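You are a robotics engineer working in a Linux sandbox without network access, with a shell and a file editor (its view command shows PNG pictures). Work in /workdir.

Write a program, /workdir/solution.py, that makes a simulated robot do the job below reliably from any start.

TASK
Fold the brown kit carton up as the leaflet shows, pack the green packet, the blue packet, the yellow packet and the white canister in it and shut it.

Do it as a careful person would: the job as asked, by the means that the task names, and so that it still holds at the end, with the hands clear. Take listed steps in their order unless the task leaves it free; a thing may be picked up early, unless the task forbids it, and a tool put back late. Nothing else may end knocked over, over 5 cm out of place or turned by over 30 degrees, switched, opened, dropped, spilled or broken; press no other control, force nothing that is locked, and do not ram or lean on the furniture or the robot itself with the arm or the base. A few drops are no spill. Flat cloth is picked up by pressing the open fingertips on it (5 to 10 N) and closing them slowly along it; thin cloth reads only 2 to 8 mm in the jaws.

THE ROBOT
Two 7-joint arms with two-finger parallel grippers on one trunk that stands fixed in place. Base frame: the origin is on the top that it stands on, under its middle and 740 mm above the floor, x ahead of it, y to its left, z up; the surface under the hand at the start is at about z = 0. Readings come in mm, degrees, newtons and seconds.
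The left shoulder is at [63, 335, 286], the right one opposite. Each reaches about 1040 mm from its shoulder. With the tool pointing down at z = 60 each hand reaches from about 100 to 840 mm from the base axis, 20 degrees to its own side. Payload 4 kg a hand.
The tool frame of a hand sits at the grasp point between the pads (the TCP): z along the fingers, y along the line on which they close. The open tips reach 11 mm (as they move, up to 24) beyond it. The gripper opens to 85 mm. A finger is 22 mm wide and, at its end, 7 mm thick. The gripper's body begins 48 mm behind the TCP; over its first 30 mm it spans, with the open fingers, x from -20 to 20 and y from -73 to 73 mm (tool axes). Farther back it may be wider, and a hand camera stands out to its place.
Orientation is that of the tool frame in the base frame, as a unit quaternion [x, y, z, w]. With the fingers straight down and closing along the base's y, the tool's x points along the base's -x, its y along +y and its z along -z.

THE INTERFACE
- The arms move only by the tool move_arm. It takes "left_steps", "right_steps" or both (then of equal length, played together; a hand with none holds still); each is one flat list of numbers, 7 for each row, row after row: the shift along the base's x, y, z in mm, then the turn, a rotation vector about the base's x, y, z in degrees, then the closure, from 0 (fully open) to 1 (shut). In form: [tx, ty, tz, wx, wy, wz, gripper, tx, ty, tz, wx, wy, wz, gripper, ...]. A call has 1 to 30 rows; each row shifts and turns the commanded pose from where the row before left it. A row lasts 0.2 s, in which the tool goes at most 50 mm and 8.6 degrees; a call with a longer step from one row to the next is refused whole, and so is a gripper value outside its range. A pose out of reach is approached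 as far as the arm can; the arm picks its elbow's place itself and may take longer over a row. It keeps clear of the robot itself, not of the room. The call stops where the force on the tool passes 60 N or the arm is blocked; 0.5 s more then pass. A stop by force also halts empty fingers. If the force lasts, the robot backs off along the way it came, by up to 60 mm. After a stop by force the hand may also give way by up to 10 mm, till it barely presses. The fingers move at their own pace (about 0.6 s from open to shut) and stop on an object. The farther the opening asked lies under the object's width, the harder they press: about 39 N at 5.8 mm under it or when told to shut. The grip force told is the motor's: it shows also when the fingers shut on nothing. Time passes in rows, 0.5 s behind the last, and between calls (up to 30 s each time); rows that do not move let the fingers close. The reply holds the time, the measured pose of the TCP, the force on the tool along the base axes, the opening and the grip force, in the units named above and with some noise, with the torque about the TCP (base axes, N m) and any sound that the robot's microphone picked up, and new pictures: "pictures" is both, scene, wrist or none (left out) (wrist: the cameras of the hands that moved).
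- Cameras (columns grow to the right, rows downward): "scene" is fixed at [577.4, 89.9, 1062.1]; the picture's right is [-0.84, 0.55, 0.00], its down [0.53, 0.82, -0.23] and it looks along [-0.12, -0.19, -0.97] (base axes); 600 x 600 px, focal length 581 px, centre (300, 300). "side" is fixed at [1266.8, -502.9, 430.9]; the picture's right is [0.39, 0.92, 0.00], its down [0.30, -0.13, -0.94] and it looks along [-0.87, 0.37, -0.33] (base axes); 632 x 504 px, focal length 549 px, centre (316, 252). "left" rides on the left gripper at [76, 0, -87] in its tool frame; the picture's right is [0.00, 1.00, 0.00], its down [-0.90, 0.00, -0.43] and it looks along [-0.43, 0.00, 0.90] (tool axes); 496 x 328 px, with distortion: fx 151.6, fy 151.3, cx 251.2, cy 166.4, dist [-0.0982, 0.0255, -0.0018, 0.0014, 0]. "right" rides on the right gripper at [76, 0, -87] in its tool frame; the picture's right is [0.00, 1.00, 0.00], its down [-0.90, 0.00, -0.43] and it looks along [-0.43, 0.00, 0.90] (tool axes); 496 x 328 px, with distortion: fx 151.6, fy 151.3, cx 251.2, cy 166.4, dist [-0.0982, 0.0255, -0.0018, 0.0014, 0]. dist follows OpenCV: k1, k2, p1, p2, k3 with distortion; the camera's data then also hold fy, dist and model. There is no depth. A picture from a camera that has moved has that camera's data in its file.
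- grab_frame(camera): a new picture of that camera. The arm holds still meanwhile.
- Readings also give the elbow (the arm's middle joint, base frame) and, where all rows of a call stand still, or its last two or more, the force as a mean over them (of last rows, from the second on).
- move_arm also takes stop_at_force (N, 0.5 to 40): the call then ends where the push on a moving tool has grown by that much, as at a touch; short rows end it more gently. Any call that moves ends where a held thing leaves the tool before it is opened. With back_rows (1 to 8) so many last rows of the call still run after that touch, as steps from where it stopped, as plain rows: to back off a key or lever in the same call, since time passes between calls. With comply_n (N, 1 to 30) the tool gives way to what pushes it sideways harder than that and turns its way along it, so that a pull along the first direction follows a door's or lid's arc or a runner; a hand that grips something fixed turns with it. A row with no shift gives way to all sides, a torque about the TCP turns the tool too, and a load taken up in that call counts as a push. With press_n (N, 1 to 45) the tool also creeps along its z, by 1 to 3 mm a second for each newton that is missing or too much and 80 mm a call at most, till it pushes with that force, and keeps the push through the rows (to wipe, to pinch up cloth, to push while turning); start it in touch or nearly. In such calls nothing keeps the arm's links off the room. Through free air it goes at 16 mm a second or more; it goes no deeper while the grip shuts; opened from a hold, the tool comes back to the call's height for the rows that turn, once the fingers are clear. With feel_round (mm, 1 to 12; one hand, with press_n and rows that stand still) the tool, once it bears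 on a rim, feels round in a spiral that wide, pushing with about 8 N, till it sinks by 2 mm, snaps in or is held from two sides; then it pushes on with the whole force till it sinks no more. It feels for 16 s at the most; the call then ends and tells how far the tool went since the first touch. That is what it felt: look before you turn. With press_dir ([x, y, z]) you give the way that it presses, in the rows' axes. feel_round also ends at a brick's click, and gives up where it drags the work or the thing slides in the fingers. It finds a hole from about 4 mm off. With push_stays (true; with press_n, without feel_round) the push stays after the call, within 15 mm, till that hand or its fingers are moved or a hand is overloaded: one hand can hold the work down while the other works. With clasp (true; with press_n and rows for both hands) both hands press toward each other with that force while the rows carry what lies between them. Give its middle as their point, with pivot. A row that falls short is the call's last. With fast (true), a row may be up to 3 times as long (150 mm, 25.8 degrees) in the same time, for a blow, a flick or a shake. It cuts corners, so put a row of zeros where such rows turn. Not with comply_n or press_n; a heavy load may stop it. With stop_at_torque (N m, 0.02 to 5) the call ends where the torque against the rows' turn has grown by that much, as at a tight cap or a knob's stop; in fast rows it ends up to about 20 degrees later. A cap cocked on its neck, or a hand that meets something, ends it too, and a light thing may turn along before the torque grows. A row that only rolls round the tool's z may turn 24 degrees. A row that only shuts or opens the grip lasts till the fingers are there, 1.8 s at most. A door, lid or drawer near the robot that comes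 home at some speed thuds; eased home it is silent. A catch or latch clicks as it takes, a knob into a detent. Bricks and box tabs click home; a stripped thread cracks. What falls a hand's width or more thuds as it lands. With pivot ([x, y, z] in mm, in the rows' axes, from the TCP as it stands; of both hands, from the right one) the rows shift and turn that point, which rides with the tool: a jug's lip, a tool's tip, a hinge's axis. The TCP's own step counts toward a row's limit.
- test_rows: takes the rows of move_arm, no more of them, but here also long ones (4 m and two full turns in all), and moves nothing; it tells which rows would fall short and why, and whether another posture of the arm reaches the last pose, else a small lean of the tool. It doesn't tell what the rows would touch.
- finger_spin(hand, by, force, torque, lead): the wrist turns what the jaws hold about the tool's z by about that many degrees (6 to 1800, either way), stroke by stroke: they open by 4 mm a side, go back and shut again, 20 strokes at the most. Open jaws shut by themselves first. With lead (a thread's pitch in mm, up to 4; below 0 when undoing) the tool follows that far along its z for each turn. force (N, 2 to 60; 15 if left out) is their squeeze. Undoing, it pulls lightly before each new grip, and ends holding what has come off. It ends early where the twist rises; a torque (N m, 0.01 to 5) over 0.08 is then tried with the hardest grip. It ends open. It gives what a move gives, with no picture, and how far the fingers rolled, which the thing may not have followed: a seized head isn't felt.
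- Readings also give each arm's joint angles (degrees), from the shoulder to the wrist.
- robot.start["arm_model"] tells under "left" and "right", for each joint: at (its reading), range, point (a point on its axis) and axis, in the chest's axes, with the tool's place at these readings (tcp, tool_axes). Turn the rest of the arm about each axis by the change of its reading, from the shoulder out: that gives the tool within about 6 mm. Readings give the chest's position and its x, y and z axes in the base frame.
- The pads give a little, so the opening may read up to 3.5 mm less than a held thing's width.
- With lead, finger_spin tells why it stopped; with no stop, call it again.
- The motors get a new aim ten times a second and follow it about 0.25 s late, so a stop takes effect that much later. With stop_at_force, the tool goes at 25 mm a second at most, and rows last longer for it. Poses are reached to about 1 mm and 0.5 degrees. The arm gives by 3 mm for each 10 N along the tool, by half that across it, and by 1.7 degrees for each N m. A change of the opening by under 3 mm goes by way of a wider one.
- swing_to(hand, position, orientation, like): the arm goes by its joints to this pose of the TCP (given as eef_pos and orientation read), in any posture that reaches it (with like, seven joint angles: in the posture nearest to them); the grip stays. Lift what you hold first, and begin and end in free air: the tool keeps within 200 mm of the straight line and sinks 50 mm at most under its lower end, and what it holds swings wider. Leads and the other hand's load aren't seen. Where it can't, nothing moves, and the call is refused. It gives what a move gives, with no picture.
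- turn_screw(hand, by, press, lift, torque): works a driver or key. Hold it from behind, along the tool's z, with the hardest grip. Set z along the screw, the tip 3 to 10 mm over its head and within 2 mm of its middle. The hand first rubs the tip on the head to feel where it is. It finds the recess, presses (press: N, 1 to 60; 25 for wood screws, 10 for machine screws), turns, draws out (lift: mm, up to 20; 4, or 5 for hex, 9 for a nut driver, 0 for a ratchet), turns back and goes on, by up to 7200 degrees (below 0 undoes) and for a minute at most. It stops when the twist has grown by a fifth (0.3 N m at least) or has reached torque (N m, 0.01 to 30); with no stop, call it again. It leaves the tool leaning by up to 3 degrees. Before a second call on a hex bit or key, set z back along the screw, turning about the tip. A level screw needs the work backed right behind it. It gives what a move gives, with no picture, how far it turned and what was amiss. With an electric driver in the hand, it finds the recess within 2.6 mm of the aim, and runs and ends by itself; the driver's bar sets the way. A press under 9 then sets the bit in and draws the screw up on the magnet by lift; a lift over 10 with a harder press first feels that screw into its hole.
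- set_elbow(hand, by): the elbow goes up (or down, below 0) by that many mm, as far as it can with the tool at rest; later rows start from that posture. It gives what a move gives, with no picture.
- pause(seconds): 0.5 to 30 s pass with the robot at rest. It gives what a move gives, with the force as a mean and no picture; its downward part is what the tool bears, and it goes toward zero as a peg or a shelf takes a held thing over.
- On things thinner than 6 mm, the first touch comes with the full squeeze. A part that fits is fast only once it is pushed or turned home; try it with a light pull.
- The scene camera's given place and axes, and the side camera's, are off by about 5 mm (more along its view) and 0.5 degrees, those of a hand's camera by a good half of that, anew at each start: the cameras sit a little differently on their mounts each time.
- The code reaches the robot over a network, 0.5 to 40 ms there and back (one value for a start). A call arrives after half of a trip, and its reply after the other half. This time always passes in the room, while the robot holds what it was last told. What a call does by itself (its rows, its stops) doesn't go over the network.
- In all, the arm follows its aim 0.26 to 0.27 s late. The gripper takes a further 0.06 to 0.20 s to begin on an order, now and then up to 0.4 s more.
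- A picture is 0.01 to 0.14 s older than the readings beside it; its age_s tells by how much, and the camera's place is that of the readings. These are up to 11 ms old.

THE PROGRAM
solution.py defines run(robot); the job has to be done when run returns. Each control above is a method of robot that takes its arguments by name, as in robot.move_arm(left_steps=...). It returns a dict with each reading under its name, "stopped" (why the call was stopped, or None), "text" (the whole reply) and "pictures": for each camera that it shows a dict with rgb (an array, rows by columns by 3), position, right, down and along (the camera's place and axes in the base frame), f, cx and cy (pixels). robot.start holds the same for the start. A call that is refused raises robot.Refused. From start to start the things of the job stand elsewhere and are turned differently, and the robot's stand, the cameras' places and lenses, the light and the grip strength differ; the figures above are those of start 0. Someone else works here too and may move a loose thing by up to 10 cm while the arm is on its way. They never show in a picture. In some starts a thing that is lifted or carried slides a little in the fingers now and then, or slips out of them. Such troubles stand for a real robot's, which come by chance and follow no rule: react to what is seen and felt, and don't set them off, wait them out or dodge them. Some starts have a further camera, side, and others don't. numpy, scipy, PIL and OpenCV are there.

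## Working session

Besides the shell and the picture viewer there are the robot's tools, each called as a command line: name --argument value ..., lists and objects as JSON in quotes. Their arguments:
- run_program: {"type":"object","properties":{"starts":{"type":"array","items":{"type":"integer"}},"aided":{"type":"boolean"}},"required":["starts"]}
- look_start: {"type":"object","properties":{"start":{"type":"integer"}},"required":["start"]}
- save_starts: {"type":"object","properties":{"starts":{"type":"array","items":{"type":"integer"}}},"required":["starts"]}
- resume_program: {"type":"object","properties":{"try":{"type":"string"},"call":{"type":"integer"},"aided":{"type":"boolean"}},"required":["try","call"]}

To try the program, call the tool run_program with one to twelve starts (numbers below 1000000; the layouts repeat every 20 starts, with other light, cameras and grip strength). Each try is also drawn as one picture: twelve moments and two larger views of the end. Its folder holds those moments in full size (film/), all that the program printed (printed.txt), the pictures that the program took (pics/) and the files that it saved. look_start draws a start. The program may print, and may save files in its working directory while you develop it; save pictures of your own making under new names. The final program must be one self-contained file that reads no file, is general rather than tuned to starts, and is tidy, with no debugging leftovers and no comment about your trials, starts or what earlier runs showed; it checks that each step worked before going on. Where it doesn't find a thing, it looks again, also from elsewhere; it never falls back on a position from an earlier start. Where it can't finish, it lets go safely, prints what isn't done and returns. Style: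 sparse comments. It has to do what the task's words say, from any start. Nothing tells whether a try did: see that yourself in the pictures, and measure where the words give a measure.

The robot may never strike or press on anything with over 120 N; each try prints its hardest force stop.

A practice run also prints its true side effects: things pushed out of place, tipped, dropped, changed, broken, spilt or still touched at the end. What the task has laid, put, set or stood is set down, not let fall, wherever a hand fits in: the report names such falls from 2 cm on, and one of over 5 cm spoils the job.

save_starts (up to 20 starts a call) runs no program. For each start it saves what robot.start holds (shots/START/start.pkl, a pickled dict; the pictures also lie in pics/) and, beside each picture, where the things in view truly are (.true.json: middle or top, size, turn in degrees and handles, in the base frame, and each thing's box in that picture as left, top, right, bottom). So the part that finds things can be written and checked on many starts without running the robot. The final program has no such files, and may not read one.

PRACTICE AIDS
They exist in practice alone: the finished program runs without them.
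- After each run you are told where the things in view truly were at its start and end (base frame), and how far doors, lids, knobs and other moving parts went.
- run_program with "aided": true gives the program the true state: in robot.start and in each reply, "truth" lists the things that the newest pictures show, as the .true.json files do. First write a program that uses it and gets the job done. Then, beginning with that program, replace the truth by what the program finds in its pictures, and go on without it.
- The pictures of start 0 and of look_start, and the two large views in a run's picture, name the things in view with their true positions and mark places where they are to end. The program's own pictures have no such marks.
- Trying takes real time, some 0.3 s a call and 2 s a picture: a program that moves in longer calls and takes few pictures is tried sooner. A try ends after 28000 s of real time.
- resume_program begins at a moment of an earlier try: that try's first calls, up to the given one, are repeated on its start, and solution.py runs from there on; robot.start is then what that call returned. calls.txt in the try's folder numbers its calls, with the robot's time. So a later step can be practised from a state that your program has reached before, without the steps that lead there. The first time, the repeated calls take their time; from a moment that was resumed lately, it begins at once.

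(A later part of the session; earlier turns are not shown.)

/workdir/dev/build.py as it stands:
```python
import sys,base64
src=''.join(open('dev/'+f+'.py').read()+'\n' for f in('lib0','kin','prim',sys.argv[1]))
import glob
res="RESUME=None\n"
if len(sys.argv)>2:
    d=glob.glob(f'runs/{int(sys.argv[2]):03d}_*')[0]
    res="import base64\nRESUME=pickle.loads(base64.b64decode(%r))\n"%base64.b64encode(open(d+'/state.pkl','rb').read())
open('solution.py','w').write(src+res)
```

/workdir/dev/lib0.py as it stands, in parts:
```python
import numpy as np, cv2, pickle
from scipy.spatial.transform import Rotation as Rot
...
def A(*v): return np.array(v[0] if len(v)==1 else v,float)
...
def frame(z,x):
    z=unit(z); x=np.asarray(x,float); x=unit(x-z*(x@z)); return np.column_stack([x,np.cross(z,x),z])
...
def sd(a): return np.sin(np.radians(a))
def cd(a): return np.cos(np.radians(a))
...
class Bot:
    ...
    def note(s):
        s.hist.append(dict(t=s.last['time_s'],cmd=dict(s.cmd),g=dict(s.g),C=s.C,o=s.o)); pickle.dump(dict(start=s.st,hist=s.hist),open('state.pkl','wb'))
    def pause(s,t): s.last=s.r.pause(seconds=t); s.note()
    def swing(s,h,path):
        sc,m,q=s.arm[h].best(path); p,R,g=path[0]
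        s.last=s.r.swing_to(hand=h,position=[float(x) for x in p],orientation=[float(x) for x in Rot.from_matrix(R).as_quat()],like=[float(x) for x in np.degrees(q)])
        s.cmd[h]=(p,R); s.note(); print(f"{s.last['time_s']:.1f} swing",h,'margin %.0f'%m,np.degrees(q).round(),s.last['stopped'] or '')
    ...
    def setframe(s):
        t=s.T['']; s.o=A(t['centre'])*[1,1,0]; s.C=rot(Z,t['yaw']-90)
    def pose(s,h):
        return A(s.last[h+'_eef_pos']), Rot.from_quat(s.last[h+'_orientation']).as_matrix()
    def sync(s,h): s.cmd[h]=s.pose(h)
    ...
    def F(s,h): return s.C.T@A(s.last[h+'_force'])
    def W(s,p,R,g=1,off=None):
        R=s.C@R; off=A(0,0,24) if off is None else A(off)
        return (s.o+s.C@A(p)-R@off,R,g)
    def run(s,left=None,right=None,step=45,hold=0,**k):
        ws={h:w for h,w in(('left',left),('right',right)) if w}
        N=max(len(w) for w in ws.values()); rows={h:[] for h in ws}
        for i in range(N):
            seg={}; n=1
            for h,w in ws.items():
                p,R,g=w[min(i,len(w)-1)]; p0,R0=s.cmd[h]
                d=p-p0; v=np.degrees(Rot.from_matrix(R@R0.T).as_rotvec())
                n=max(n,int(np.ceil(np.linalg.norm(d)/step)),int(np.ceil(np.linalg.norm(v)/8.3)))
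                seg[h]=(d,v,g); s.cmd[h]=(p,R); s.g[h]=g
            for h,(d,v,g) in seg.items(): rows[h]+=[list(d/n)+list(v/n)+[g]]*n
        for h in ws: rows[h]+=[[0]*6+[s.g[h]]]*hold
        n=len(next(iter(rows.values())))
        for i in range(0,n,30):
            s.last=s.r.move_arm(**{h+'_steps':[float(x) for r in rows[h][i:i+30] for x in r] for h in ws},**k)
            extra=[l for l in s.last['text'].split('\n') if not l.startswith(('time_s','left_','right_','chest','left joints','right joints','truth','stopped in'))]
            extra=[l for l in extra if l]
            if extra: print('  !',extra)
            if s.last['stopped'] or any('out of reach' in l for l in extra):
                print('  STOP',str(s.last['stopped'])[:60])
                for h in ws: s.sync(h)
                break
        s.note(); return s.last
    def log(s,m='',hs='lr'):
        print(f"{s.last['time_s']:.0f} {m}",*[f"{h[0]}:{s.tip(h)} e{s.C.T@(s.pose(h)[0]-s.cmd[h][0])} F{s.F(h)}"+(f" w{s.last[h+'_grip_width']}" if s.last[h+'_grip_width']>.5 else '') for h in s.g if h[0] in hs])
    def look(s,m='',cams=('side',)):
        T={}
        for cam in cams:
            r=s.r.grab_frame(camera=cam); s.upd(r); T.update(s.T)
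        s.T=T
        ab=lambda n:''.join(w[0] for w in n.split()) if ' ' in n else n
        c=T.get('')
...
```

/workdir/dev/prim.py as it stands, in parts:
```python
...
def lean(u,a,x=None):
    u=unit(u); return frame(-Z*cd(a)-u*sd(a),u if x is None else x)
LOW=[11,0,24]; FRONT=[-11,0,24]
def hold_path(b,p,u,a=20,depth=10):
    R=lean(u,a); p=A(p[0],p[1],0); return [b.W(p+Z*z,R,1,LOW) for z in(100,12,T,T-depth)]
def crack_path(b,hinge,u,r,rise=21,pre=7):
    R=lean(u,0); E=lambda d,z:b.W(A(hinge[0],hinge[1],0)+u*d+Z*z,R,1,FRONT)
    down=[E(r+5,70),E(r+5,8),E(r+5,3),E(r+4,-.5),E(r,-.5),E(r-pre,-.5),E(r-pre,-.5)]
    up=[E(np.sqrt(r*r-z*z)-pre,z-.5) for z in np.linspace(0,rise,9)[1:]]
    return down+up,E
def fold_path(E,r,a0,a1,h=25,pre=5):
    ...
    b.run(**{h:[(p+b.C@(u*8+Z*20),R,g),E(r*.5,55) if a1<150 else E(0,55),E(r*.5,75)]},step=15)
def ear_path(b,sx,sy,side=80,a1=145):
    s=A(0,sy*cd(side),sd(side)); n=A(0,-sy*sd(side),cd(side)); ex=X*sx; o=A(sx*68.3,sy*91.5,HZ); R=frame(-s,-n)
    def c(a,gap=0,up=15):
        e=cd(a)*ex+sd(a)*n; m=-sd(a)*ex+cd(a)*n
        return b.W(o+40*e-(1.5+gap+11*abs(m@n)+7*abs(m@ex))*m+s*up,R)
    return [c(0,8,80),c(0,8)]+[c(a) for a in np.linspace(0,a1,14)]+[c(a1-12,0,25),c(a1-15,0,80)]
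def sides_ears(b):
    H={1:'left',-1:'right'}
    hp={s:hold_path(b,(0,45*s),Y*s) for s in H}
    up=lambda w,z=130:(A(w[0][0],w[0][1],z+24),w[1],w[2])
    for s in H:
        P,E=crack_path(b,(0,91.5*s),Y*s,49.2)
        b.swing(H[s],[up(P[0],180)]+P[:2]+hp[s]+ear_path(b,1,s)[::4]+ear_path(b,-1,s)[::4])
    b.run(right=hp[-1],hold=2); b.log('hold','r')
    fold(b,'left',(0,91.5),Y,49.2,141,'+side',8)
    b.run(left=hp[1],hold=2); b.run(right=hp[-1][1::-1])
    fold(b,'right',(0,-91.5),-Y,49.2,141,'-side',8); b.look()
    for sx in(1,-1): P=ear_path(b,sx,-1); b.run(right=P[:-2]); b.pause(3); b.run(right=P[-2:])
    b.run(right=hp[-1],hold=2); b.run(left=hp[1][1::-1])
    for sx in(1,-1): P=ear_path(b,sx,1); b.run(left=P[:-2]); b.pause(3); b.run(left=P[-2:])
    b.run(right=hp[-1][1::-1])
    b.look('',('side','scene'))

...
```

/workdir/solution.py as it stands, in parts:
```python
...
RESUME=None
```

```bash
cd /workdir; python3 - <<'E'
import re
s=open('dev/lib0.py').read()
a=s.index("    def run(s,left"); b=s.index("    def log(s")
s=s[:a]+'''    def run(s,left=None,right=None,step=45,hold=0,**k):
        ws={h:w for h,w in(('left',left),('right',right)) if w}
        N=max(len(w) for w in ws.values()); aims={h:[] for h in ws}; cur={h:s.cmd[h] for h in ws}
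        for i in range(N):
            seg={}; n=1
            for h,w in ws.items():
                p,R,g=w[min(i,len(w)-1)]; p0,R0=cur[h]
                d=p-p0; v=Rot.from_matrix(R@R0.T).as_rotvec()
                n=max(n,int(np.ceil(np.linalg.norm(d)/step)),int(np.ceil(np.degrees(np.linalg.norm(v))/8.0)))
                seg[h]=(p0,R0,d,v,g); cur[h]=(p,R)
            for h,(p0,R0,d,v,g) in seg.items(): aims[h]+=[(p0+d*j/n,Rot.from_rotvec(v*j/n).as_matrix()@R0,g) for j in range(1,n+1)]
        for h in ws: aims[h]+=[aims[h][-1]]*hold
        n=len(aims[h])
        for i in range(0,n,30):
            rows={h:[] for h in ws}; before=dict(s.cmd)
            for h in ws:
                for p,R,g in aims[h][i:i+30]:
                    p0,R0=s.cmd[h]; rows[h]+=[*(p-p0),*np.degrees(Rot.from_matrix(R@R0.T).as_rotvec()),g]; s.cmd[h]=(p,R); s.g[h]=g
            s.last=s.r.move_arm(**{h+'_steps':[float(x) for x in rows[h]] for h in ws},**k)
            extra=[l for l in s.last['text'].split('\\n') if l and not l.startswith(('time_s','left_','right_','chest','left joints','right joints','truth','stopped in'))]
            if extra: print('  !',str(extra)[:200])
            if s.last['stopped'] or any('out of reach' in l for l in extra):
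                print('  STOP',str(s.last['stopped'])[:70])
                for h in s.g: s.sync(h)
                if 'held thing' in str(s.last['stopped']):
                    j=i+int(re.search(r'row (\\d+)',s.last['stopped']).group(1))-1
                    return s.run(**{h:aims[h][j:] if h in ws else [(*before[h],s.g[h])] for h in s.g},step=step,**k)
                break
        s.note(); return s.last
'''+s[b:]
s=s.replace("import numpy as np, cv2, pickle","import numpy as np, cv2, pickle, re")
s=s.replace("def W(s,p,R,g=1,off=None)","def W(s,p,R,g=.95,off=None)")
open('dev/lib0.py','w').write(s)
p=open('dev/prim.py').read()
p=p.replace("R,1,LOW","R,G,LOW").replace("R,1,FRONT","R,G,FRONT").replace("T=3.1;","G=.95; T=3.1;").replace("depth=10","depth=13")
p=p.replace("49.2,141,","49.2,158,").replace("side=80,a1=145","side=88,a1=148").replace("'+side',8","'+side',4").replace("'-side',8","'-side',4")
open('dev/prim.py','w').write(p)
E
cat > dev/e3.py <<'E'
def up(w,z=130): return (A(w[0][0],w[0][1],z+24),w[1],w[2])
def run(robot):
    b=Bot(robot); b.setframe(); sides_ears(b); b.setframe()
    b.run(left=[up(b.cmd['left']+(G,),160)],right=[up(b.cmd['right']+(G,),160)])
    hp=hold_path(b,(-25,0),-X)
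    P,E=crack_path(b,(71.5,0),X,103.5,rise=50,pre=9)
    b.swing('left',[up(P[0],160)]+P[:2]+[E(-50,60)]); b.swing('right',[up(hp[0],160)]+hp)
    b.run(right=hp,hold=2)
    b.run(left=P[:-3],hold=2); b.log('crack'); b.look()
    b.run(left=P[-3:],hold=2); b.log('crack'); b.look()
    r=103.5; m=r*sd(5)-1
    b.run(left=[E(r+5,45),E(r+5,1)]); b.look('rel')
    b.run(left=[E(r*cd(5)-4,1)]+[E(r*cd(a)-4*cd(a),r*sd(a)-m) for a in np.arange(9,46,3)],hold=2); b.log('45','l'); b.look()
    b.run(left=[E(r*cd(a)-4*cd(a),r*sd(a)-m) for a in np.arange(48,91,3)],hold=2); b.log('90','l'); b.look()
    for be0,be1 in((0,30),(30,60),(60,90),(90,120)):
        b.run(left=[E(-38*sd(be)-1.5*cd(be),50.8+38*cd(be)) for be in np.arange(be0+10,be1+1,10)],hold=2); b.log(be1,'l'); b.look('',('side','left'))
    b.pause(5)
    b.run(left=[E(-38,70),E(-20,130)],step=15); b.look('rel',('side','left','scene'))
E
python3 dev/build.py e3
```

```text
(no output)
```

run_program --starts '[18]' --aided true

```text
start 18: the program ran to its end; ended at 153 s after 64 calls; force stops 1, the hardest at 60 N; side effects: kit carton is still touched; picture: runs/014_start18/film.png
truly, at the start (base frame, mm): brown kit carton middle [407.0, -48.0, 2.0], turned 129.0 degrees; green packet middle [557.0, -217.0, 9.0], turned 176.0 degrees; brown kit carton inside top [405.0, -49.0, 3.0], turned 129.0 degrees; blue packet middle [603.0, -136.0, 9.0], turned -126.0 degrees; yellow packet middle [189.0, 29.0, 9.0], turned -33.0 degrees; white canister middle [191.0, 183.0, 9.0], turned 89.0 degrees; brown kit carton left back ear middle [405.0, -198.0, 2.0], turned to 0.0 degrees (shut 90.0, open 0.0); brown kit carton left side middle [480.0, -138.0, 2.0], turned to 0.0 degrees (shut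 90.0, open 0.0); brown kit carton left lid wing middle [325.0, -249.0, 2.0], turned to 0.0 degrees (shut 90.0, open 0.0); brown kit carton right front ear middle [410.0, 104.0, 2.0], turned to -0.0 degrees (shut 90.0, open 0.0); brown kit carton left front ear middle [555.0, -77.0, 2.0], turned to -0.0 degrees (shut 90.0, open 0.0); brown kit carton back wall middle [332.0, -108.0, 2.0], turned to -0.0 degrees (shut 90.0, open 0.0); brown kit carton inner wall middle [525.0, 48.0, 2.0], turned to -0.0 degrees (shut 90.0, open 0.0); brown kit carton wall top middle [503.0, 30.0, 2.0], turned to -0.0 degrees (shut 90.0, open 0.0); brown kit carton front wall middle [482.0, 13.0, 2.0], turned to -0.0 degrees (shut 90.0, open 0.0); brown kit carton right side middle [334.0, 43.0, 2.0], turned to 0.0 degrees (shut 90.0, open 0.0)
truly, at the end (base frame, mm): brown kit carton middle [404.0, -57.0, 2.0], turned 129.0 degrees; green packet middle [557.0, -217.0, 9.0], turned 176.0 degrees; brown kit carton inside top [403.0, -58.0, 3.0], turned 129.0 degrees; blue packet middle [603.0, -136.0, 9.0], turned -126.0 degrees; yellow packet middle [189.0, 29.0, 9.0], turned -33.0 degrees; white canister middle [191.0, 183.0, 9.0], turned 89.0 degrees; brown kit carton back wall middle [329.0, -117.0, 2.0], turned to 0.0 degrees (shut 90.0, open 0.0); brown kit carton left side middle [469.0, -137.0, 23.0], turned to 61.8 degrees (shut 90.0, open 0.0); brown kit carton front wall middle [479.0, 4.0, 2.0], turned to 0.2 degrees (shut 90.0, open 0.0); brown kit carton right side middle [331.0, 33.0, 3.0], turned to 3.7 degrees (shut 90.0, open 0.0); brown kit carton left back ear middle [397.0, -200.0, 21.0], turned to -8.5 degrees (shut 90.0, open 0.0); brown kit carton wall top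 middle [500.0, 22.0, 2.0], turned to -0.0 degrees (shut 90.0, open 0.0); brown kit carton right back ear middle [257.0, -27.0, 3.0], turned to 0.1 degrees (shut 90.0, open 0.0); brown kit carton left front ear middle [547.0, -78.0, 21.0], turned to -8.0 degrees (shut 90.0, open 0.0); brown kit carton right front ear middle [407.0, 95.0, 3.0], turned to 0.0 degrees (shut 90.0, open 0.0); brown kit carton inner wall middle [522.0, 39.0, 2.0], turned to -0.0 degrees (shut 90.0, open 0.0)
truly, parts that move: brown kit carton left back ear turns from 90 (shut) to 0 (open) degrees: 0 at the start, -35.4 to 0.1 on the way, -8.5 at the end; brown kit carton left side turns from 90 (shut) to 0 (open) degrees: 0 at the start, 0 to 148.7 on the way, 61.8 at the end; brown kit carton left lid wing turns from 90 (shut) to 0 (open) degrees: 0 at the start, 0 to 0 on the way, 0 at the end; brown kit carton right front ear turns from 90 (shut) to 0 (open) degrees: -0 at the start, -0 to -0 on the way, 0 at the end; brown kit carton left front ear turns from 90 (shut) to 0 (open) degrees: -0 at the start, -35.5 to -0 on the way, -8 at the end; brown kit carton back wall turns from 90 (shut) to 0 (open) degrees: -0 at the start, -0 to 0.2 on the way, 0 at the end; brown kit carton inner wall turns from 90 (shut) to 0 (open) degrees: -0 at the start, -0 to -0 on the way, -0 at the end; brown kit carton wall top turns from 90 (shut) to 0 (open) degrees: -0 at the start, -0 to -0 on the way, -0 at the end
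 -0.7 147.2  18. ] e[-0.7  6.7 -2.7] F[ 0.5 12.4 -0.1]
  STOP stopped in row 3 (left hand): the held thing left the tool; the comman
40 fold l:[-0.5 65.5 15.2] e[-0.5 -0.5 -1.4] F[-0.1 -0.1  0.4] w3.9
55 crack -side r:[   0.4 -148.8   19.4] e[ 0.4 -8.5 -1.3] F[ -1.3 -11.4   0.6] w3.6
60 fold r:[  1.3 -78.3  20.9] e[  1.3 -11.9   4.3] F[ -2.8 -14.9  10.3] w2.5
LOOK  [ 2.2 -0.5  1. ] 129.0 0 lbe=-15 lfe=-15 ls=85 rs=4
  STOP stopped in row 3 (left hand): the held thing left the tool; the comman
LOOK  [ 0.9 -2.   2. ] 129.0 0 lbe=-7 lfe=-6 ls=55 rs=4
116.0 swing left margin 49 [ 27.  40.   0.  72.   0.  68. -66.] 
121.1 swing right margin 15 [  79.   17.   50.  123.  -31.   30. -148.] 
  ! ['stops so far: 1, the hardest at 60 N']
  STOP stopped in row 7 (right hand): the force on the tool passed its limit 
  ! ['stops so far: 1, the hardest at 60 N']
128 crack l:[172.2  -0.1  30.2] e[-0.  -0.2 -0.5] F[-0.1  1.  -0.4] w3.7 r:[-12.9  -2.1   7. ] e[-0.1  0.1  0. ] F[ 0.6 -1.4  0. ] w3.9
LOOK  [-8.6  0.5  2. ] 129.0 0 lbe=-8 lfe=-7 ls=59 rs=4
  ! ['stops so far: 1, the hardest at 60 N']
129 crack l:[164.2   0.9  49.9] e[0.  0.9 0.4] F[ 0.7 -0.3 -0.2] w3.7 r:[-12.9  -2.1   7. ] e[-0.1  0.1  0. ] F[-0.4 -0.2 -0.4] w3.9
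LOOK  [-8.6  0.5  2. ] 129.0 0 lbe=-8 lfe=-7 ls=59 rs=4
  ! ['stops so far: 1, the hardest at 60 N']
LOOK rel [-9.2 -0.3  2. ] 129.0 0 lbe=-8 lfe=-7 ls=60 rs=4
  ! ['stops so far: 1, the hardest at 60 N']
134 45 l:[152.8  -0.2  66.3] e[-0.1 -0.2  1.1] F[-1.   0.7  0. ] w3.7
LOOK  [-9.2 -0.3  2. ] 129.0 0 lbe=-8 lfe=-7 ls=60 rs=4
  ! ['stops so far: 1, the hardest at 60 N']
138 90 l:[81.8 -0.4 95. ] e[-0.7 -0.4 -0.5] F[ 0.5 -0.8 -0.3] w3.7
LOOK  [-8.4 -0.9  2. ] 129.0 0 lbe=-8 lfe=-8 ls=61 rs=4
  ! ['stops so far: 1, the hardest at 60 N']
140 30 l:[62.4  0.3 83.9] e[0.1 0.4 0.2] F[-0.1 -0.6 -0.7] w3.7
LOOK  [-8.4 -0.9  2. ] 129.0 0 lbe=-8 lfe=-8 ls=61 rs=4
  ! ['stops so far: 1, the hardest at 60 N']
141 60 l:[50.1  0.2 69.6] e[ 1.3  0.2 -0.2] F[-0.9  0.3 -0.7] w3.7
LOOK  [-9.1 -1.7  2. ] 129.0 0 lbe=-8 lfe=-8 ls=61 rs=4
  ! ['stops so far: 1, the hardest at 60 N']
143 90 l:[45.8  0.9 50.5] e[ 1.3  0.9 -0.3] F[0.6 0.6 0. ] w3.7
LOOK  [-9.1 -1.7  2. ] 129.0 0 lbe=-8 lfe=-8 ls=61 rs=4
  ! ['stops so far: 1, the hardest at 60 N']
145 120 l:[49.8  0.4 30.7] e[-0.6  0.4 -1.1] F[-0.4  0.2  0.1] w3.7
LOOK  [-9.1 -1.7  2. ] 129.0 0 lbe=-8 lfe=-8 ls=61 rs=4
  ! ['stops so far: 1, the hardest at 60 N']
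LOOK rel [-8.9 -3.1  2. ] 129.0 0 lbe=-8 lfe=-8 ls=62 rs=4
```

```bash
cd /workdir; head -12 runs/014*/printed.txt; sed -n 1,64p runs/014*/calls.txt | cut -c1-170
```

```text
15.1 swing left margin 20 [ 100.   26.   75.  113.  -29.   63. -141.] 
26.5 swing right margin 21 [ 20.  28.   0.  90.   0.  62. -71.] 
29 hold r:[ -0.3 -34.5   6.2] e[-0.3  0.3 12.4] F[-5.8 -0.7 28.2] w3.9
34 crack +side l:[ -0.7 147.2  18. ] e[-0.7  6.7 -2.7] F[ 0.5 12.4 -0.1]
  STOP stopped in row 3 (left hand): the held thing left the tool; the comman
40 fold l:[-0.5 65.5 15.2] e[-0.5 -0.5 -1.4] F[-0.1 -0.1  0.4] w3.9
55 crack -side r:[   0.4 -148.8   19.4] e[ 0.4 -8.5 -1.3] F[ -1.3 -11.4   0.6] w3.6
60 fold r:[  1.3 -78.3  20.9] e[  1.3 -11.9   4.3] F[ -2.8 -14.9  10.3] w2.5
LOOK  [ 2.2 -0.5  1. ] 129.0 0 lbe=-15 lfe=-15 ls=85 rs=4
  STOP stopped in row 3 (left hand): the held thing left the tool; the comman
LOOK  [ 0.9 -2.   2. ] 129.0 0 lbe=-7 lfe=-6 ls=55 rs=4
116.0 swing left margin 49 [ 27.  40.   0.  72.   0.  68. -66.] 
1 15.1 s swing_to
2 26.5 s swing_to
3 29.1 s move_arm
4 33.7 s move_arm
5 34.7 s move_arm
6 39.9 s move_arm
7 44.4 s pause
8 46.6 s move_arm
9 49.2 s move_arm
10 50.3 s move_arm
11 54.9 s move_arm
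12 60.5 s move_arm
13 65.0 s pause
14 67.2 s move_arm
15 67.2 s grab_frame
16 71.6 s move_arm
17 75.1 s pause
18 76.5 s move_arm
19 81.0 s move_arm
20 84.6 s pause
21 85.7 s move_arm
22 88.1 s move_arm
23 89.2 s move_arm
24 90.2 s move_arm
25 94.6 s move_arm
26 98.2 s pause
27 99.5 s move_arm
28 104.0 s move_arm
29 107.6 s pause
30 108.9 s move_arm
31 110.0 s move_arm
32 110.1 s grab_frame
33 110.1 s grab_frame
34 111.1 s move_arm
35 116.0 s swing_to
36 121.1 s swing_to
37 123.5 s move_arm
38 127.5 s move_arm
39 127.5 s grab_frame
40 129.1 s move_arm
41 129.1 s grab_frame
42 130.1 s move_arm
43 130.2 s grab_frame
44 133.9 s move_arm
45 134.0 s grab_frame
46 138.0 s move_arm
47 138.0 s grab_frame
48 139.6 s move_arm
49 139.6 s grab_frame
50 139.7 s grab_frame
51 141.2 s move_arm
52 141.3 s grab_frame
53 141.3 s grab_frame
54 142.9 s move_arm
55 143.0 s grab_frame
56 143.0 s grab_frame
57 144.6 s move_arm
58 144.6 s grab_frame
59 144.7 s grab_frame
60 150.2 s pause
61 152.4 s move_arm
62 152.4 s grab_frame
63 152.5 s grab_frame
64 152.5 s grab_frame
```

```bash
cd /workdir; python3 - <<'E'
s=open('dev/lib0.py').read()
s=s.replace("""j=i+int(re.search(r'row (\\d+)',s.last['stopped']).group(1))-1""","""j=max(0,i+int(re.search(r'row (\\d+)',s.last['stopped']).group(1))-3)""")
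s=s.replace("'truth','stopped in'))","'truth','stopped in','stops so'))").replace("str(s.last['stopped'])[:70]","str(s.last['stopped'])[:170]")
s=s.replace("        N=max(len(w)","""        for h in ws:
            e=np.linalg.norm(s.pose(h)[0]-s.cmd[h][0])
            if e>3 and np.linalg.norm(s.last[h+'_force'])<2.5: print('  resync',h,round(e,1)); s.sync(h)
        N=max(len(w)""")
s=s.replace("g=.95,off","g=1,off")
open('dev/lib0.py','w').write(s)
p=open('dev/prim.py').read()
p=p.replace("G=.95","G=.7").replace("for z in(100,12,T,T-depth)]","for z in(100,14,8,*np.linspace(T,T-depth,5))]")
p=p.replace("49.2,158,","49.2,141,").replace("side=88,a1=148","side=80,a1=148").replace("'+side',4","'+side',8").replace("'-side',4","'-side',8")
open('dev/prim.py','w').write(p)
E
python3 dev/build.py e3
```

```text
(no output)
```

run_program --starts '[18]' --aided true

```text
start 18: the program ran to its end; ended at 168 s after 64 calls; force stops 0; side effects: kit carton is still touched; picture: runs/015_start18/film.png
truly, at the start (base frame, mm): brown kit carton middle [407.0, -48.0, 2.0], turned 129.0 degrees; green packet middle [557.0, -217.0, 9.0], turned 176.0 degrees; brown kit carton inside top [405.0, -49.0, 3.0], turned 129.0 degrees; blue packet middle [603.0, -136.0, 9.0], turned -126.0 degrees; yellow packet middle [189.0, 29.0, 9.0], turned -33.0 degrees; white canister middle [191.0, 183.0, 9.0], turned 89.0 degrees; brown kit carton left back ear middle [405.0, -198.0, 2.0], turned to 0.0 degrees (shut 90.0, open 0.0); brown kit carton left side middle [480.0, -138.0, 2.0], turned to 0.0 degrees (shut 90.0, open 0.0); brown kit carton left lid wing middle [325.0, -249.0, 2.0], turned to 0.0 degrees (shut 90.0, open 0.0); brown kit carton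 right front ear middle [410.0, 104.0, 2.0], turned to -0.0 degrees (shut 90.0, open 0.0); brown kit carton left front ear middle [555.0, -77.0, 2.0], turned to -0.0 degrees (shut 90.0, open 0.0); brown kit carton back wall middle [332.0, -108.0, 2.0], turned to -0.0 degrees (shut 90.0, open 0.0); brown kit carton inner wall middle [525.0, 48.0, 2.0], turned to -0.0 degrees (shut 90.0, open 0.0); brown kit carton wall top middle [503.0, 30.0, 2.0], turned to -0.0 degrees (shut 90.0, open 0.0); brown kit carton front wall middle [482.0, 13.0, 2.0], turned to -0.0 degrees (shut 90.0, open 0.0); brown kit carton right side middle [334.0, 43.0, 2.0], turned to 0.0 degrees (shut 90.0, open 0.0)
truly, at the end (base frame, mm): brown kit carton middle [413.0, -49.0, 1.0], turned 129.0 degrees; green packet middle [557.0, -217.0, 9.0], turned 176.0 degrees; brown kit carton inside top [412.0, -50.0, 3.0], turned 129.0 degrees; blue packet middle [603.0, -136.0, 9.0], turned -126.0 degrees; yellow packet middle [189.0, 29.0, 9.0], turned -33.0 degrees; white canister middle [191.0, 183.0, 9.0], turned 89.0 degrees; brown kit carton back wall middle [338.0, -110.0, 1.0], turned to 0.1 degrees (shut 90.0, open 0.0); brown kit carton left back ear middle [402.0, -152.0, 33.0], turned to 78.4 degrees (shut 90.0, open 0.0); brown kit carton right back ear middle [311.0, -36.0, 34.0], turned to 84.5 degrees (shut 90.0, open 0.0); brown kit carton left side middle [475.0, -125.0, 25.0], turned to 73.1 degrees (shut 90.0, open 0.0); brown kit carton right side middle [350.0, 28.0, 25.0], turned to 70.8 degrees (shut 90.0, open 0.0); brown kit carton right front ear middle [421.0, 51.0, 34.0], turned to 86.5 degrees (shut 90.0, open 0.0); brown kit carton left front ear middle [514.0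, -58.0, 33.0], turned to 81.3 degrees (shut 90.0, open 0.0); brown kit carton front wall middle [487.0, 12.0, 2.0], turned to 1.0 degrees (shut 90.0, open 0.0); brown kit carton wall top middle [509.0, 30.0, 2.0], turned to -1.0 degrees (shut 90.0, open 0.0); brown kit carton lid middle [268.0, -167.0, 2.0], turned to -0.1 degrees (shut 90.0, open 0.0)
truly, parts that move: brown kit carton left back ear turns from 90 (shut) to 0 (open) degrees: 0 at the start, -8.3 to 139.7 on the way, 78.4 at the end; brown kit carton left side turns from 90 (shut) to 0 (open) degrees: 0 at the start, 0 to 138.6 on the way, 73.1 at the end; brown kit carton left lid wing turns from 90 (shut) to 0 (open) degrees: 0 at the start, 0 to 0 on the way, 0 at the end; brown kit carton right front ear turns from 90 (shut) to 0 (open) degrees: -0 at the start, -4.1 to 152.4 on the way, 86.5 at the end; brown kit carton left front ear turns from 90 (shut) to 0 (open) degrees: -0 at the start, -8.3 to 144.2 on the way, 81.3 at the end; brown kit carton back wall turns from 90 (shut) to 0 (open) degrees: -0 at the start, -0 to 0.2 on the way, 0.1 at the end; brown kit carton inner wall turns from 90 (shut) to 0 (open) degrees: -0 at the start, -1 to 9.2 on the way, -1 at the end; brown kit carton wall top turns from 90 (shut) to 0 (open) degrees: -0 at the start, -1 to 10 on the way, -1 at the end
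argin 24 [ 20.  28.   0.  90.   0.  62. -71.] 
31 hold r:[ -0.1 -33.9   5.7] e[ 0.   0.8 11.8] F[-6.1  1.6 26.4] w27.5
35 crack +side l:[  0.3 146.5  18.7] e[ 0.3  6.2 -2. ] F[ 2.2  9.8 -0.9] w25.8
41 fold l:[-0.2 78.8 24.2] e[-0.2  5.3 -1. ] F[-0.6  7.3  3.2] w26.1
  STOP stopped in row 3 (right hand): the held thing left the tool; the commanded pose is now the measured one
  resync right 6.4
62 crack -side r:[   1.1 -150.1   21.3] e[ 1.2 -9.8  0.6] F[ -1.6 -13.6   1.6] w25.4
67 fold r:[  2.4 -80.1  26.4] e[ 2.4 -6.6  1.2] F[-0.6 -7.4  2.2] w25.4
LOOK  [ 1.1 -3.4  1. ] 129.0 0 lbe=-1 lfe=-1 ls=82 rbe=-1 rfe=-1 rs=80
  resync right 3.3
  STOP stopped in row 3 (left hand): the held thing left the tool; the commanded pose is now the measured one
LOOK  [ 4.  -4.6  2. ] 129.0 0 lbe=78 lfe=81 ls=73 rbe=84 rfe=87 rs=71
129.8 swing left margin 48 [ 27.  40.   0.  71.   0.  69. -66.] 
134.8 swing right margin 15 [  78.   17.   50.  122.  -32.   30. -147.] 
142 crack l:[178.9   0.2  31.4] e[6.4 0.3 0.6] F[8.8 1.4 1.6] w26.0 r:[-13.1  -0.9   5.7] e[ 1.3 -0.7 11.8] F[-6.5 -0.8 29.5] w26.6
LOOK  [0. 0. 1.] 129.0 0 fw=9 iw=9 lbe=78 lfe=81 ls=73 rbe=84 rfe=87 rs=71 wt=10
144 crack l:[163.7   0.8  49.3] e[-0.5  0.9 -0.2] F[-0.4  1.3  0. ] w26.0 r:[-13.1  -0.9   5.7] e[ 1.3 -0.7 11.8] F[-5.6 -1.  30.9] w26.6
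LOOK  [0. 0. 1.] 129.0 0 fw=1 iw=-1 lbe=78 lfe=81 ls=73 rbe=84 rfe=87 rs=71 wt=-1
LOOK rel [0. 0. 1.] 129.0 0 fw=1 iw=-1 lbe=78 lfe=81 ls=73 rbe=84 rfe=87 rs=71 wt=-1
  resync left 4.0
149 45 l:[149.6   1.8  67.4] e[-3.2  1.7  2.2] F[ 0.  -0.3  0. ] w26.0
LOOK  [0. 0. 1.] 129.0 0 fw=1 iw=-1 lbe=78 lfe=81 ls=73 rbe=84 rfe=87 rs=71 wt=-1
  resync left 4.3
153 90 l:[82.1  0.3 93.9] e[-0.4  0.2 -1.6] F[-0.5  0.9  0.4] w26.0
LOOK  [0. 0. 1.] 129.0 0 fw=1 iw=-1 lbe=78 lfe=81 ls=73 rbe=84 rfe=87 rs=71 wt=-1
155 30 l:[62.6  0.8 83.5] e[ 0.4  0.7 -0.2] F[ 0.4 -0.8  0.6] w26.0
LOOK  [0. 0. 1.] 129.0 0 fw=1 iw=-1 lbe=78 lfe=81 ls=73 rbe=84 rfe=87 rs=71 wt=-1
156 60 l:[49.   1.3 68.4] e[ 0.1  1.2 -1.4] F[ 0.4 -0.5 -0.3] w26.0
LOOK  [0. 0. 1.] 129.0 0 fw=1 iw=-1 lbe=78 lfe=81 ls=73 rbe=84 rfe=87 rs=71 wt=-1
158 90 l:[45.4  1.3 49.2] e[ 0.9  1.2 -1.6] F[-0.   0.4  0.8] w26.0
LOOK  [0. 0. 1.] 129.0 0 fw=1 iw=-1 lbe=78 lfe=81 ls=73 rbe=84 rfe=87 rs=71 wt=-1
160 120 l:[49.7  0.7 30.7] e[-0.7  0.6 -1.1] F[ 0.5  0.1 -0.2] w26.0
LOOK  [0. 0. 1.] 129.0 0 fw=1 iw=-1 lbe=78 lfe=81 ls=73 rbe=84 rfe=87 rs=71 wt=-1
LOOK rel [0. 0. 1.] 129.0 0 fw=1 lbe=78 lfe=81 ls=73 rbe=84 rfe=86 rs=71 wt=-1
```

```bash
cd /workdir; python3 - <<'E'
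s=open('dev/lib0.py').read()
a=s.index("        for h in ws:\n            e=np.linalg"); b=s.index("        N=max(len(w)")
s=s[:a]+s[b:]
s=s.replace("step=45,hold=0,**k","step=45,hold=1,**k").replace("str(s.last['stopped'])[:170]","str(s.last['stopped'])[:60]")
open('dev/lib0.py','w').write(s)
E
cat >> dev/prim.py <<'E'
def up(w,z=130): return (A(w[0][0],w[0][1],z+24),w[1],w[2])
def gfor(gap): return 1-gap/88.
E
cat > dev/e4.py <<'E'
def run(robot):
    b=Bot(robot)
    if not RESUME: b.setframe(); sides_ears(b)
    b.look('',('scene',)); b.setframe()
    b.run(left=[up(b.cmd['left']+(G,),160)],right=[up(b.cmd['right']+(G,),160)])
    h1=hold_path(b,(100,0),-X,30); h2=hold_path(b,(-25,0),-X,30)
    P,E=crack_path(b,(127.5,0),X,47.5,rise=20)
    gap=33; g=gfor(gap); R=frame(-Z,Y)
    K=lambda x,z,g=g,gap=gap:b.W(A(x+7+gap/2,0,z),R,g)
    b.swing('left',[up(P[0],160)]+P[:2]+[b.W(A(180,0,50),frame(-Z,X+Y)),K(180,30),K(35,20)]); b.swing('right',[up(h1[0],160)]+h1[:2]+h2[:2])
    b.run(right=h1,hold=2)
    b.run(left=P,hold=2); b.log('crack')
    F=fold_path(E,47.5,8,60)
    b.run(left=F[:2]); b.run(left=F[2:]); b.log('60','l'); b.look()
    b.run(left=[E(60,35),K(185,40)],right=[h1[2],h2[1]]); b.run(right=h2[2:]); b.look('rel')
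    b.run(left=[K(178,6),K(170,6)])
    pol=lambda a,r:K(71.5+r*cd(a),HZ+r*sd(a))
    b.run(left=[K(71.5+98*cd(a),98*sd(a)-15) for a in np.arange(16,47,5)]); b.log('46','l'); b.look()
    b.run(left=[pol(a,84) for a in np.arange(47,98,5)]); b.log('97','l'); b.look('',('side','right'))
    b.run(left=[K(67-33*sd(be),51+33*cd(be)+1.5*sd(be)) for be in np.arange(20,91,10)]); b.log('be90','l'); b.look('',('side','right'))
    b.run(left=[K(34,38)],step=4); b.log('dn','l'); b.look('',('side','right'))
    b.run(left=[K(34,20)],step=4); b.log('dn','l'); b.look('',('side','right'))
    b.run(left=[b.W(A(68.2-(gp-9)/2,0,18),R,gfor(gp)) for gp in(27,21,15)],hold=3); b.log('15','l'); b.look('',('side','right'))
    b.run(left=[b.W(A(68.2,0,18),R,1)],hold=4); b.log('shut'); b.look('',('side','right'))
    b.run(left=[b.W(A(68.2,0,18),R,.6)],hold=3); b.run(left=[b.W(A(68.2,0,130),R,.6)]); b.look('rel',('side','right','left','scene'))
E
grep -n grab runs/015*/calls.txt | head -5; python3 dev/build.py e4 15
```

```text
15:15 78.1 s grab_frame
32:32 122.6 s grab_frame
33:33 122.7 s grab_frame
39:39 142.4 s grab_frame
41:41 144.0 s grab_frame
```

resume_program --try "015_start18" --call 31 --aided true

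```text
start 18: the program ran to its end; ended at 171 s after 39 calls; force stops 0; side effects: kit carton is still touched; picture: runs/016_start18/film.png
truly, at the start (base frame, mm): brown kit carton middle [407.0, -48.0, 2.0], turned 129.0 degrees; green packet middle [557.0, -217.0, 9.0], turned 176.0 degrees; brown kit carton inside top [405.0, -49.0, 3.0], turned 129.0 degrees; blue packet middle [603.0, -136.0, 9.0], turned -126.0 degrees; yellow packet middle [189.0, 29.0, 9.0], turned -33.0 degrees; white canister middle [191.0, 183.0, 9.0], turned 89.0 degrees; brown kit carton left back ear middle [405.0, -198.0, 2.0], turned to 0.0 degrees (shut 90.0, open 0.0); brown kit carton left side middle [480.0, -138.0, 2.0], turned to 0.0 degrees (shut 90.0, open 0.0); brown kit carton left lid wing middle [325.0, -249.0, 2.0], turned to 0.0 degrees (shut 90.0, open 0.0); brown kit carton right front ear middle [410.0, 104.0, 2.0], turned to -0.0 degrees (shut 90.0, open 0.0); brown kit carton left front ear middle [555.0, -77.0, 2.0], turned to -0.0 degrees (shut 90.0, open 0.0); brown kit carton back wall middle [332.0, -108.0, 2.0], turned to -0.0 degrees (shut 90.0, open 0.0); brown kit carton inner wall middle [525.0, 48.0, 2.0], turned to -0.0 degrees (shut 90.0, open 0.0); brown kit carton wall top middle [503.0, 30.0, 2.0], turned to -0.0 degrees (shut 90.0, open 0.0); brown kit carton front wall middle [482.0, 13.0, 2.0], turned to -0.0 degrees (shut 90.0, open 0.0); brown kit carton right side middle [334.0, 43.0, 2.0], turned to 0.0 degrees (shut 90.0, open 0.0)
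truly, at the end (base frame, mm): brown kit carton middle [413.0, -57.0, 1.0], turned 129.0 degrees; green packet middle [557.0, -217.0, 9.0], turned 176.0 degrees; brown kit carton inside top [411.0, -58.0, 3.0], turned 129.0 degrees; blue packet middle [603.0, -136.0, 9.0], turned -126.0 degrees; yellow packet middle [189.0, 29.0, 9.0], turned -33.0 degrees; white canister middle [191.0, 183.0, 9.0], turned 89.0 degrees; brown kit carton back wall middle [338.0, -117.0, 1.0], turned to 0.1 degrees (shut 90.0, open 0.0); brown kit carton right back ear middle [312.0, -44.0, 33.0], turned to 84.3 degrees (shut 90.0, open 0.0); brown kit carton left back ear middle [398.0, -156.0, 29.0], turned to 78.3 degrees (shut 90.0, open 0.0); brown kit carton right side middle [351.0, 20.0, 25.0], turned to 72.2 degrees (shut 90.0, open 0.0); brown kit carton left side middle [472.0, -131.0, 26.0], turned to 82.2 degrees (shut 90.0, open 0.0); brown kit carton right front ear middle [423.0, 42.0, 34.0], turned to 86.6 degrees (shut 90.0, open 0.0); brown kit carton left front ear middle [511.0, -63.0, 30.0], turned to 80.0 degrees (shut 90.0, open 0.0); brown kit carton front wall middle [488.0, 3.0, 2.0], turned to 0.0 degrees (shut 90.0, open 0.0); brown kit carton wall top middle [509.0, 21.0, 2.0], turned to 1.3 degrees (shut 90.0, open 0.0); brown kit carton lid middle [267.0, -174.0, 2.0], turned to -0.0 degrees (shut 90.0, open 0.0)
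truly, parts that move: brown kit carton left back ear turns from 90 (shut) to 0 (open) degrees: 0 at the start, -8.3 to 139.7 on the way, 78.3 at the end; brown kit carton left side turns from 90 (shut) to 0 (open) degrees: 0 at the start, 0 to 138.6 on the way, 82.2 at the end; brown kit carton left lid wing turns from 90 (shut) to 0 (open) degrees: 0 at the start, 0 to 0 on the way, 0 at the end; brown kit carton right front ear turns from 90 (shut) to 0 (open) degrees: -0 at the start, -4.1 to 152.4 on the way, 86.6 at the end; brown kit carton left front ear turns from 90 (shut) to 0 (open) degrees: -0 at the start, -8.3 to 144.2 on the way, 80 at the end; brown kit carton back wall turns from 90 (shut) to 0 (open) degrees: -0 at the start, -0 to 0.2 on the way, 0.1 at the end; brown kit carton inner wall turns from 90 (shut) to 0 (open) degrees: -0 at the start, -0.2 to 11.3 on the way, 1.1 at the end; brown kit carton wall top turns from 90 (shut) to 0 (open) degrees: -0 at the start, -0 to 12.4 on the way, 1.3 at the end
resumed 122.6 122.6
LOOK  [ 4.  -4.6  2. ] 129.0 0 lbe=78 lfe=81 ls=73 rbe=84 rfe=87 rs=71
130.0 swing left margin 24 [ 27.  40.   0.  71.   0.  69. -66.] 
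134.8 swing right margin 6 [  57.   25.   25.  111.  -37.   19. -145.] 
142 crack l:[180.7  -0.1  20. ] e[ 5.9 -0.1  0.5] F[7.7 0.2 0.5] w26.0 r:[110.9  -0.4   7.6] e[ 1.2 -0.3 11.9] F[-7.3  2.1 24.4] w25.9
146 60 l:[162.7  -0.1  36.2] e[ 1. -0.  2.] F[ 0.2  0.4 -0.2] w26.0
LOOK  [-0.7 -7.2  2. ] 128.0 0 iw=1 lbe=78 lfe=80 ls=84 rbe=84 rfe=94 rs=71 wt=2
LOOK rel [-5.8 -5.6  1. ] 129.0 0 iw=1 lbe=78 lfe=80 ls=82 rbe=84 rfe=87 rs=72 wt=1
155 46 l:[161.2   0.4  56.9] e[-1.9  0.4  1.4] F[-0.7 -0.2  0.5] w32.1
LOOK  [-5.8 -5.6  1. ] 129.0 0 iw=1 lbe=78 lfe=80 ls=82 rbe=84 rfe=87 rs=72 wt=1
158 97 l:[84.9 -0.4 84.5] e[ 0.1 -0.4 -0.5] F[0.7 0.2 0.6] w32.1
LOOK  [-5.8 -5.6  1. ] 129.0 0 iw=1 lbe=78 lfe=80 ls=82 rbe=84 rfe=87 rs=72 wt=1
161 be90 l:[55.9 -0.4 53.5] e[-1.6 -0.4  1. ] F[0.2 0.7 0.2] w32.1
LOOK  [-5.8 -5.6  1. ] 129.0 0 iw=1 lbe=78 lfe=80 ls=82 rbe=84 rfe=87 rs=72 wt=1
162 dn l:[56.5 -0.7 37.4] e[-1.  -0.7 -0.6] F[0.  0.6 0.1] w32.1
LOOK  [-5.8 -5.6  1. ] 129.0 0 iw=1 lbe=78 lfe=80 ls=82 rbe=84 rfe=87 rs=72 wt=1
164 dn l:[56.8 -0.6 19.1] e[-0.7 -0.6 -0.9] F[0.9 0.4 0.2] w32.1
LOOK  [-5.  -6.2  1. ] 129.0 0 iw=1 lbe=78 lfe=80 ls=82 rbe=84 rfe=87 rs=72 wt=1
166 15 l:[64.4 -1.1 18.5] e[-0.8 -1.1  0.5] F[-0.2 -0.1 -0.8] w14.8
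LOOK  [-5.  -6.2  1. ] 129.0 0 iw=1 lbe=78 lfe=80 ls=82 rbe=84 rfe=87 rs=72 wt=1
168 shut l:[67.1 -1.2 17.9] e[-1.1 -1.2 -0.1] F[-0.6 -0.1  0.2] r:[-14.4   0.9   7.6] e[ 0.8  0.9 11.8] F[-5.1  0.7 28.3] w26.3
LOOK  [-5.  -6.2  1. ] 129.0 0 iw=1 lbe=78 lfe=80 ls=82 rbe=84 rfe=87 rs=72 wt=1
LOOK rel [-5.  -6.2  1. ] 129.0 0 lbe=78 lfe=80 ls=82 rbe=84 rfe=87 rs=72 wt=1
```

```bash
cd /workdir; cat >> dev/prim.py <<'E'
def edge(b,hinge,u):
    return lambda d,z,lam=0:b.W(A(hinge[0],hinge[1],0)+u*d+Z*z,lean(u,lam),G,FRONT)
def ramp_path(E,r,a1,pre=8,lam=30,r1=None):
    p=[E(r+5,3),E(r+4,-.5),E(r,-.5),E(r-pre,-.5),E(r-pre,-.5)]
    for a in np.arange(2,a1+.1,2 if r>80 else 4):
        z=r*sd(a); l=min(lam,.8*np.degrees(np.arcsin(min(1,z/22))))
        rr=r-pre-(0 if r1 is None else max(0,(a-25)/(a1-25))*(r-pre-r1))
        p.append(E(rr*cd(a),rr*sd(a)-.5,l))
    return p
E
cat > dev/e5.py <<'E'
def run(robot):
    b=Bot(robot); b.setframe()
    h2=hold_path(b,(-25,0),-X,20)
    P,E=crack_path(b,(71.5,0),X,103.5,rise=30,pre=9); E=edge(b,(71.5,0),X); r=103.5
    b.swing('left',[up(P[0],160)]+P[:2]+[E(50,80,30)]); b.swing('right',[up(h2[0],160)]+h2[:2])
    b.run(right=h2,hold=2)
    b.run(left=P,hold=2); b.log('crack','l'); b.look()
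    b.run(left=[E(r+5,30),E(r+5,8)]); b.look('rel')
    Q=ramp_path(E,r,60,r1=85)
    b.run(left=Q[:5]); b.log('pre','l')
    for i in range(5,len(Q),5):
        b.run(left=Q[i:i+5]); b.log(i,'l'); b.look()
    b.run(left=[E(r+5,90,30)]); b.look('rel')
E
python3 dev/build.py e5
```

```text
(no output)
```

run_program --starts '[18]' --aided true

```text
start 18: the program ran to its end; ended at 50 s after 22 calls; force stops 0; side effects: kit carton is still touched; picture: runs/017_start18/film.png
truly, at the start (base frame, mm): brown kit carton middle [407.0, -48.0, 2.0], turned 129.0 degrees; green packet middle [557.0, -217.0, 9.0], turned 176.0 degrees; brown kit carton inside top [405.0, -49.0, 3.0], turned 129.0 degrees; blue packet middle [603.0, -136.0, 9.0], turned -126.0 degrees; yellow packet middle [189.0, 29.0, 9.0], turned -33.0 degrees; white canister middle [191.0, 183.0, 9.0], turned 89.0 degrees; brown kit carton left back ear middle [405.0, -198.0, 2.0], turned to 0.0 degrees (shut 90.0, open 0.0); brown kit carton left side middle [480.0, -138.0, 2.0], turned to 0.0 degrees (shut 90.0, open 0.0); brown kit carton left lid wing middle [325.0, -249.0, 2.0], turned to 0.0 degrees (shut 90.0, open 0.0); brown kit carton right front ear middle [410.0, 104.0, 2.0], turned to -0.0 degrees (shut 90.0, open 0.0); brown kit carton left front ear middle [555.0, -77.0, 2.0], turned to -0.0 degrees (shut 90.0, open 0.0); brown kit carton back wall middle [332.0, -108.0, 2.0], turned to -0.0 degrees (shut 90.0, open 0.0); brown kit carton inner wall middle [525.0, 48.0, 2.0], turned to -0.0 degrees (shut 90.0, open 0.0); brown kit carton wall top middle [503.0, 30.0, 2.0], turned to -0.0 degrees (shut 90.0, open 0.0); brown kit carton front wall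 middle [482.0, 13.0, 2.0], turned to -0.0 degrees (shut 90.0, open 0.0); brown kit carton right side middle [334.0, 43.0, 2.0], turned to 0.0 degrees (shut 90.0, open 0.0)
truly, at the end (base frame, mm): brown kit carton middle [407.0, -47.0, 2.0], turned 129.0 degrees; green packet middle [557.0, -217.0, 9.0], turned 176.0 degrees; brown kit carton inside top [405.0, -49.0, 3.0], turned 129.0 degrees; blue packet middle [603.0, -136.0, 9.0], turned -126.0 degrees; yellow packet middle [189.0, 29.0, 9.0], turned -33.0 degrees; white canister middle [191.0, 183.0, 9.0], turned 89.0 degrees; brown kit carton back wall middle [332.0, -108.0, 2.0], turned to 0.1 degrees (shut 90.0, open 0.0); brown kit carton inner wall middle [519.0, 44.0, 34.0], turned to 1.0 degrees (shut 90.0, open 0.0); brown kit carton wall top middle [500.0, 28.0, 22.0], turned to 0.8 degrees (shut 90.0, open 0.0); brown kit carton front wall middle [480.0, 12.0, 11.0], turned to 23.1 degrees (shut 90.0, open 0.0); brown kit carton right side middle [334.0, 43.0, 2.0], turned to 0.1 degrees (shut 90.0, open 0.0); brown kit carton left side middle [480.0, -138.0, 2.0], turned to 0.1 degrees (shut 90.0, open 0.0); brown kit carton right back ear middle [259.0, -17.0, 2.0], turned to 0.1 degrees (shut 90.0, open 0.0); brown kit carton left back ear middle [405.0, -198.0, 2.0], turned to 0.1 degrees (shut 90.0, open 0.0); brown kit carton lid middle [261.0, -165.0, 2.0], turned to -0.1 degrees (shut 90.0, open 0.0); brown kit carton right front ear middle [410.0, 104.0, 2.0], turned to -0.0 degrees (shut 90.0, open 0.0)
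truly, parts that move: brown kit carton left back ear turns from 90 (shut) to 0 (open) degrees: 0 at the start, 0 to 0.1 on the way, 0.1 at the end; brown kit carton left side turns from 90 (shut) to 0 (open) degrees: 0 at the start, 0 to 0.1 on the way, 0.1 at the end; brown kit carton left lid wing turns from 90 (shut) to 0 (open) degrees: 0 at the start, 0 to 0 on the way, 0 at the end; brown kit carton right front ear turns from 90 (shut) to 0 (open) degrees: -0 at the start, -0 to -0 on the way, -0 at the end; brown kit carton left front ear turns from 90 (shut) to 0 (open) degrees: -0 at the start, -0 to -0 on the way, -0 at the end; brown kit carton back wall turns from 90 (shut) to 0 (open) degrees: -0 at the start, -0 to 0.1 on the way, 0.1 at the end; brown kit carton inner wall turns from 90 (shut) to 0 (open) degrees: -0 at the start, -0 to 9.1 on the way, 1 at the end; brown kit carton wall top turns from 90 (shut) to 0 (open) degrees: -0 at the start, -0 to 9.9 on the way, 0.8 at the end
11.2 swing left margin 43 [ 27.  39.   0.  73.   0.  68. -66.] 
26.6 swing right margin 15 [  79.   16.   50.  123.  -31.   29. -149.] 
34 crack l:[179.5   0.6  31.5] e[6.6 0.6 2. ] F[9.1 1.  1.6] w25.4
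LOOK  [0.6 0.8 2. ] 129.0 0 fw=9 iw=9 wt=10
LOOK rel [0.6 0.8 2. ] 129.0 0 
38 pre l:[185.5   0.6   0. ] e[7.2 0.6 0.5] F[ 8.5 -0.2  0.6] w25.5
40 5 l:[177.8   1.1  11.3] e[2.6 1.1 0.8] F[ 4.3  0.2 -0.5] w25.5
LOOK  [0.6 0.8 2. ] 129.0 0 fw=8 iw=4 wt=5
41 10 l:[172.    1.4  26.5] e[ 1.2  1.3 -0.1] F[ 1.7  0.5 -0.9] w25.5
LOOK  [0.6 0.8 2. ] 129.0 0 fw=14 iw=8 wt=9
43 15 l:[163.9   1.1  41.9] e[1.4 1.1 0.9] F[ 3.7  0.1 -0.2] w25.5
LOOK  [0.6 0.8 2. ] 129.0 0 fw=24 iw=8 wt=9
45 20 l:[151.    1.2  53.5] e[0.3 1.1 1. ] F[2.9 1.3 0. ] w25.5
LOOK  [0.6 0.8 2. ] 129.0 0 fw=35 iw=8 wt=9
47 25 l:[137.4   0.5  61.8] e[-0.2  0.3  0.4] F[ 0.9  1.1 -1. ] w25.5
LOOK  [0.6 0.8 2. ] 129.0 0 fw=44 iw=7 wt=8
49 30 l:[123.5   1.1  67.6] e[-0.1  1.1  0. ] F[ 2.5 -0.7  0.5] w25.5
LOOK  [0.6 0.8 2. ] 129.0 0 fw=55 iw=6 wt=7
LOOK rel [0.6 0.8 2. ] 129.0 0 fw=23 iw=1 wt=1
```

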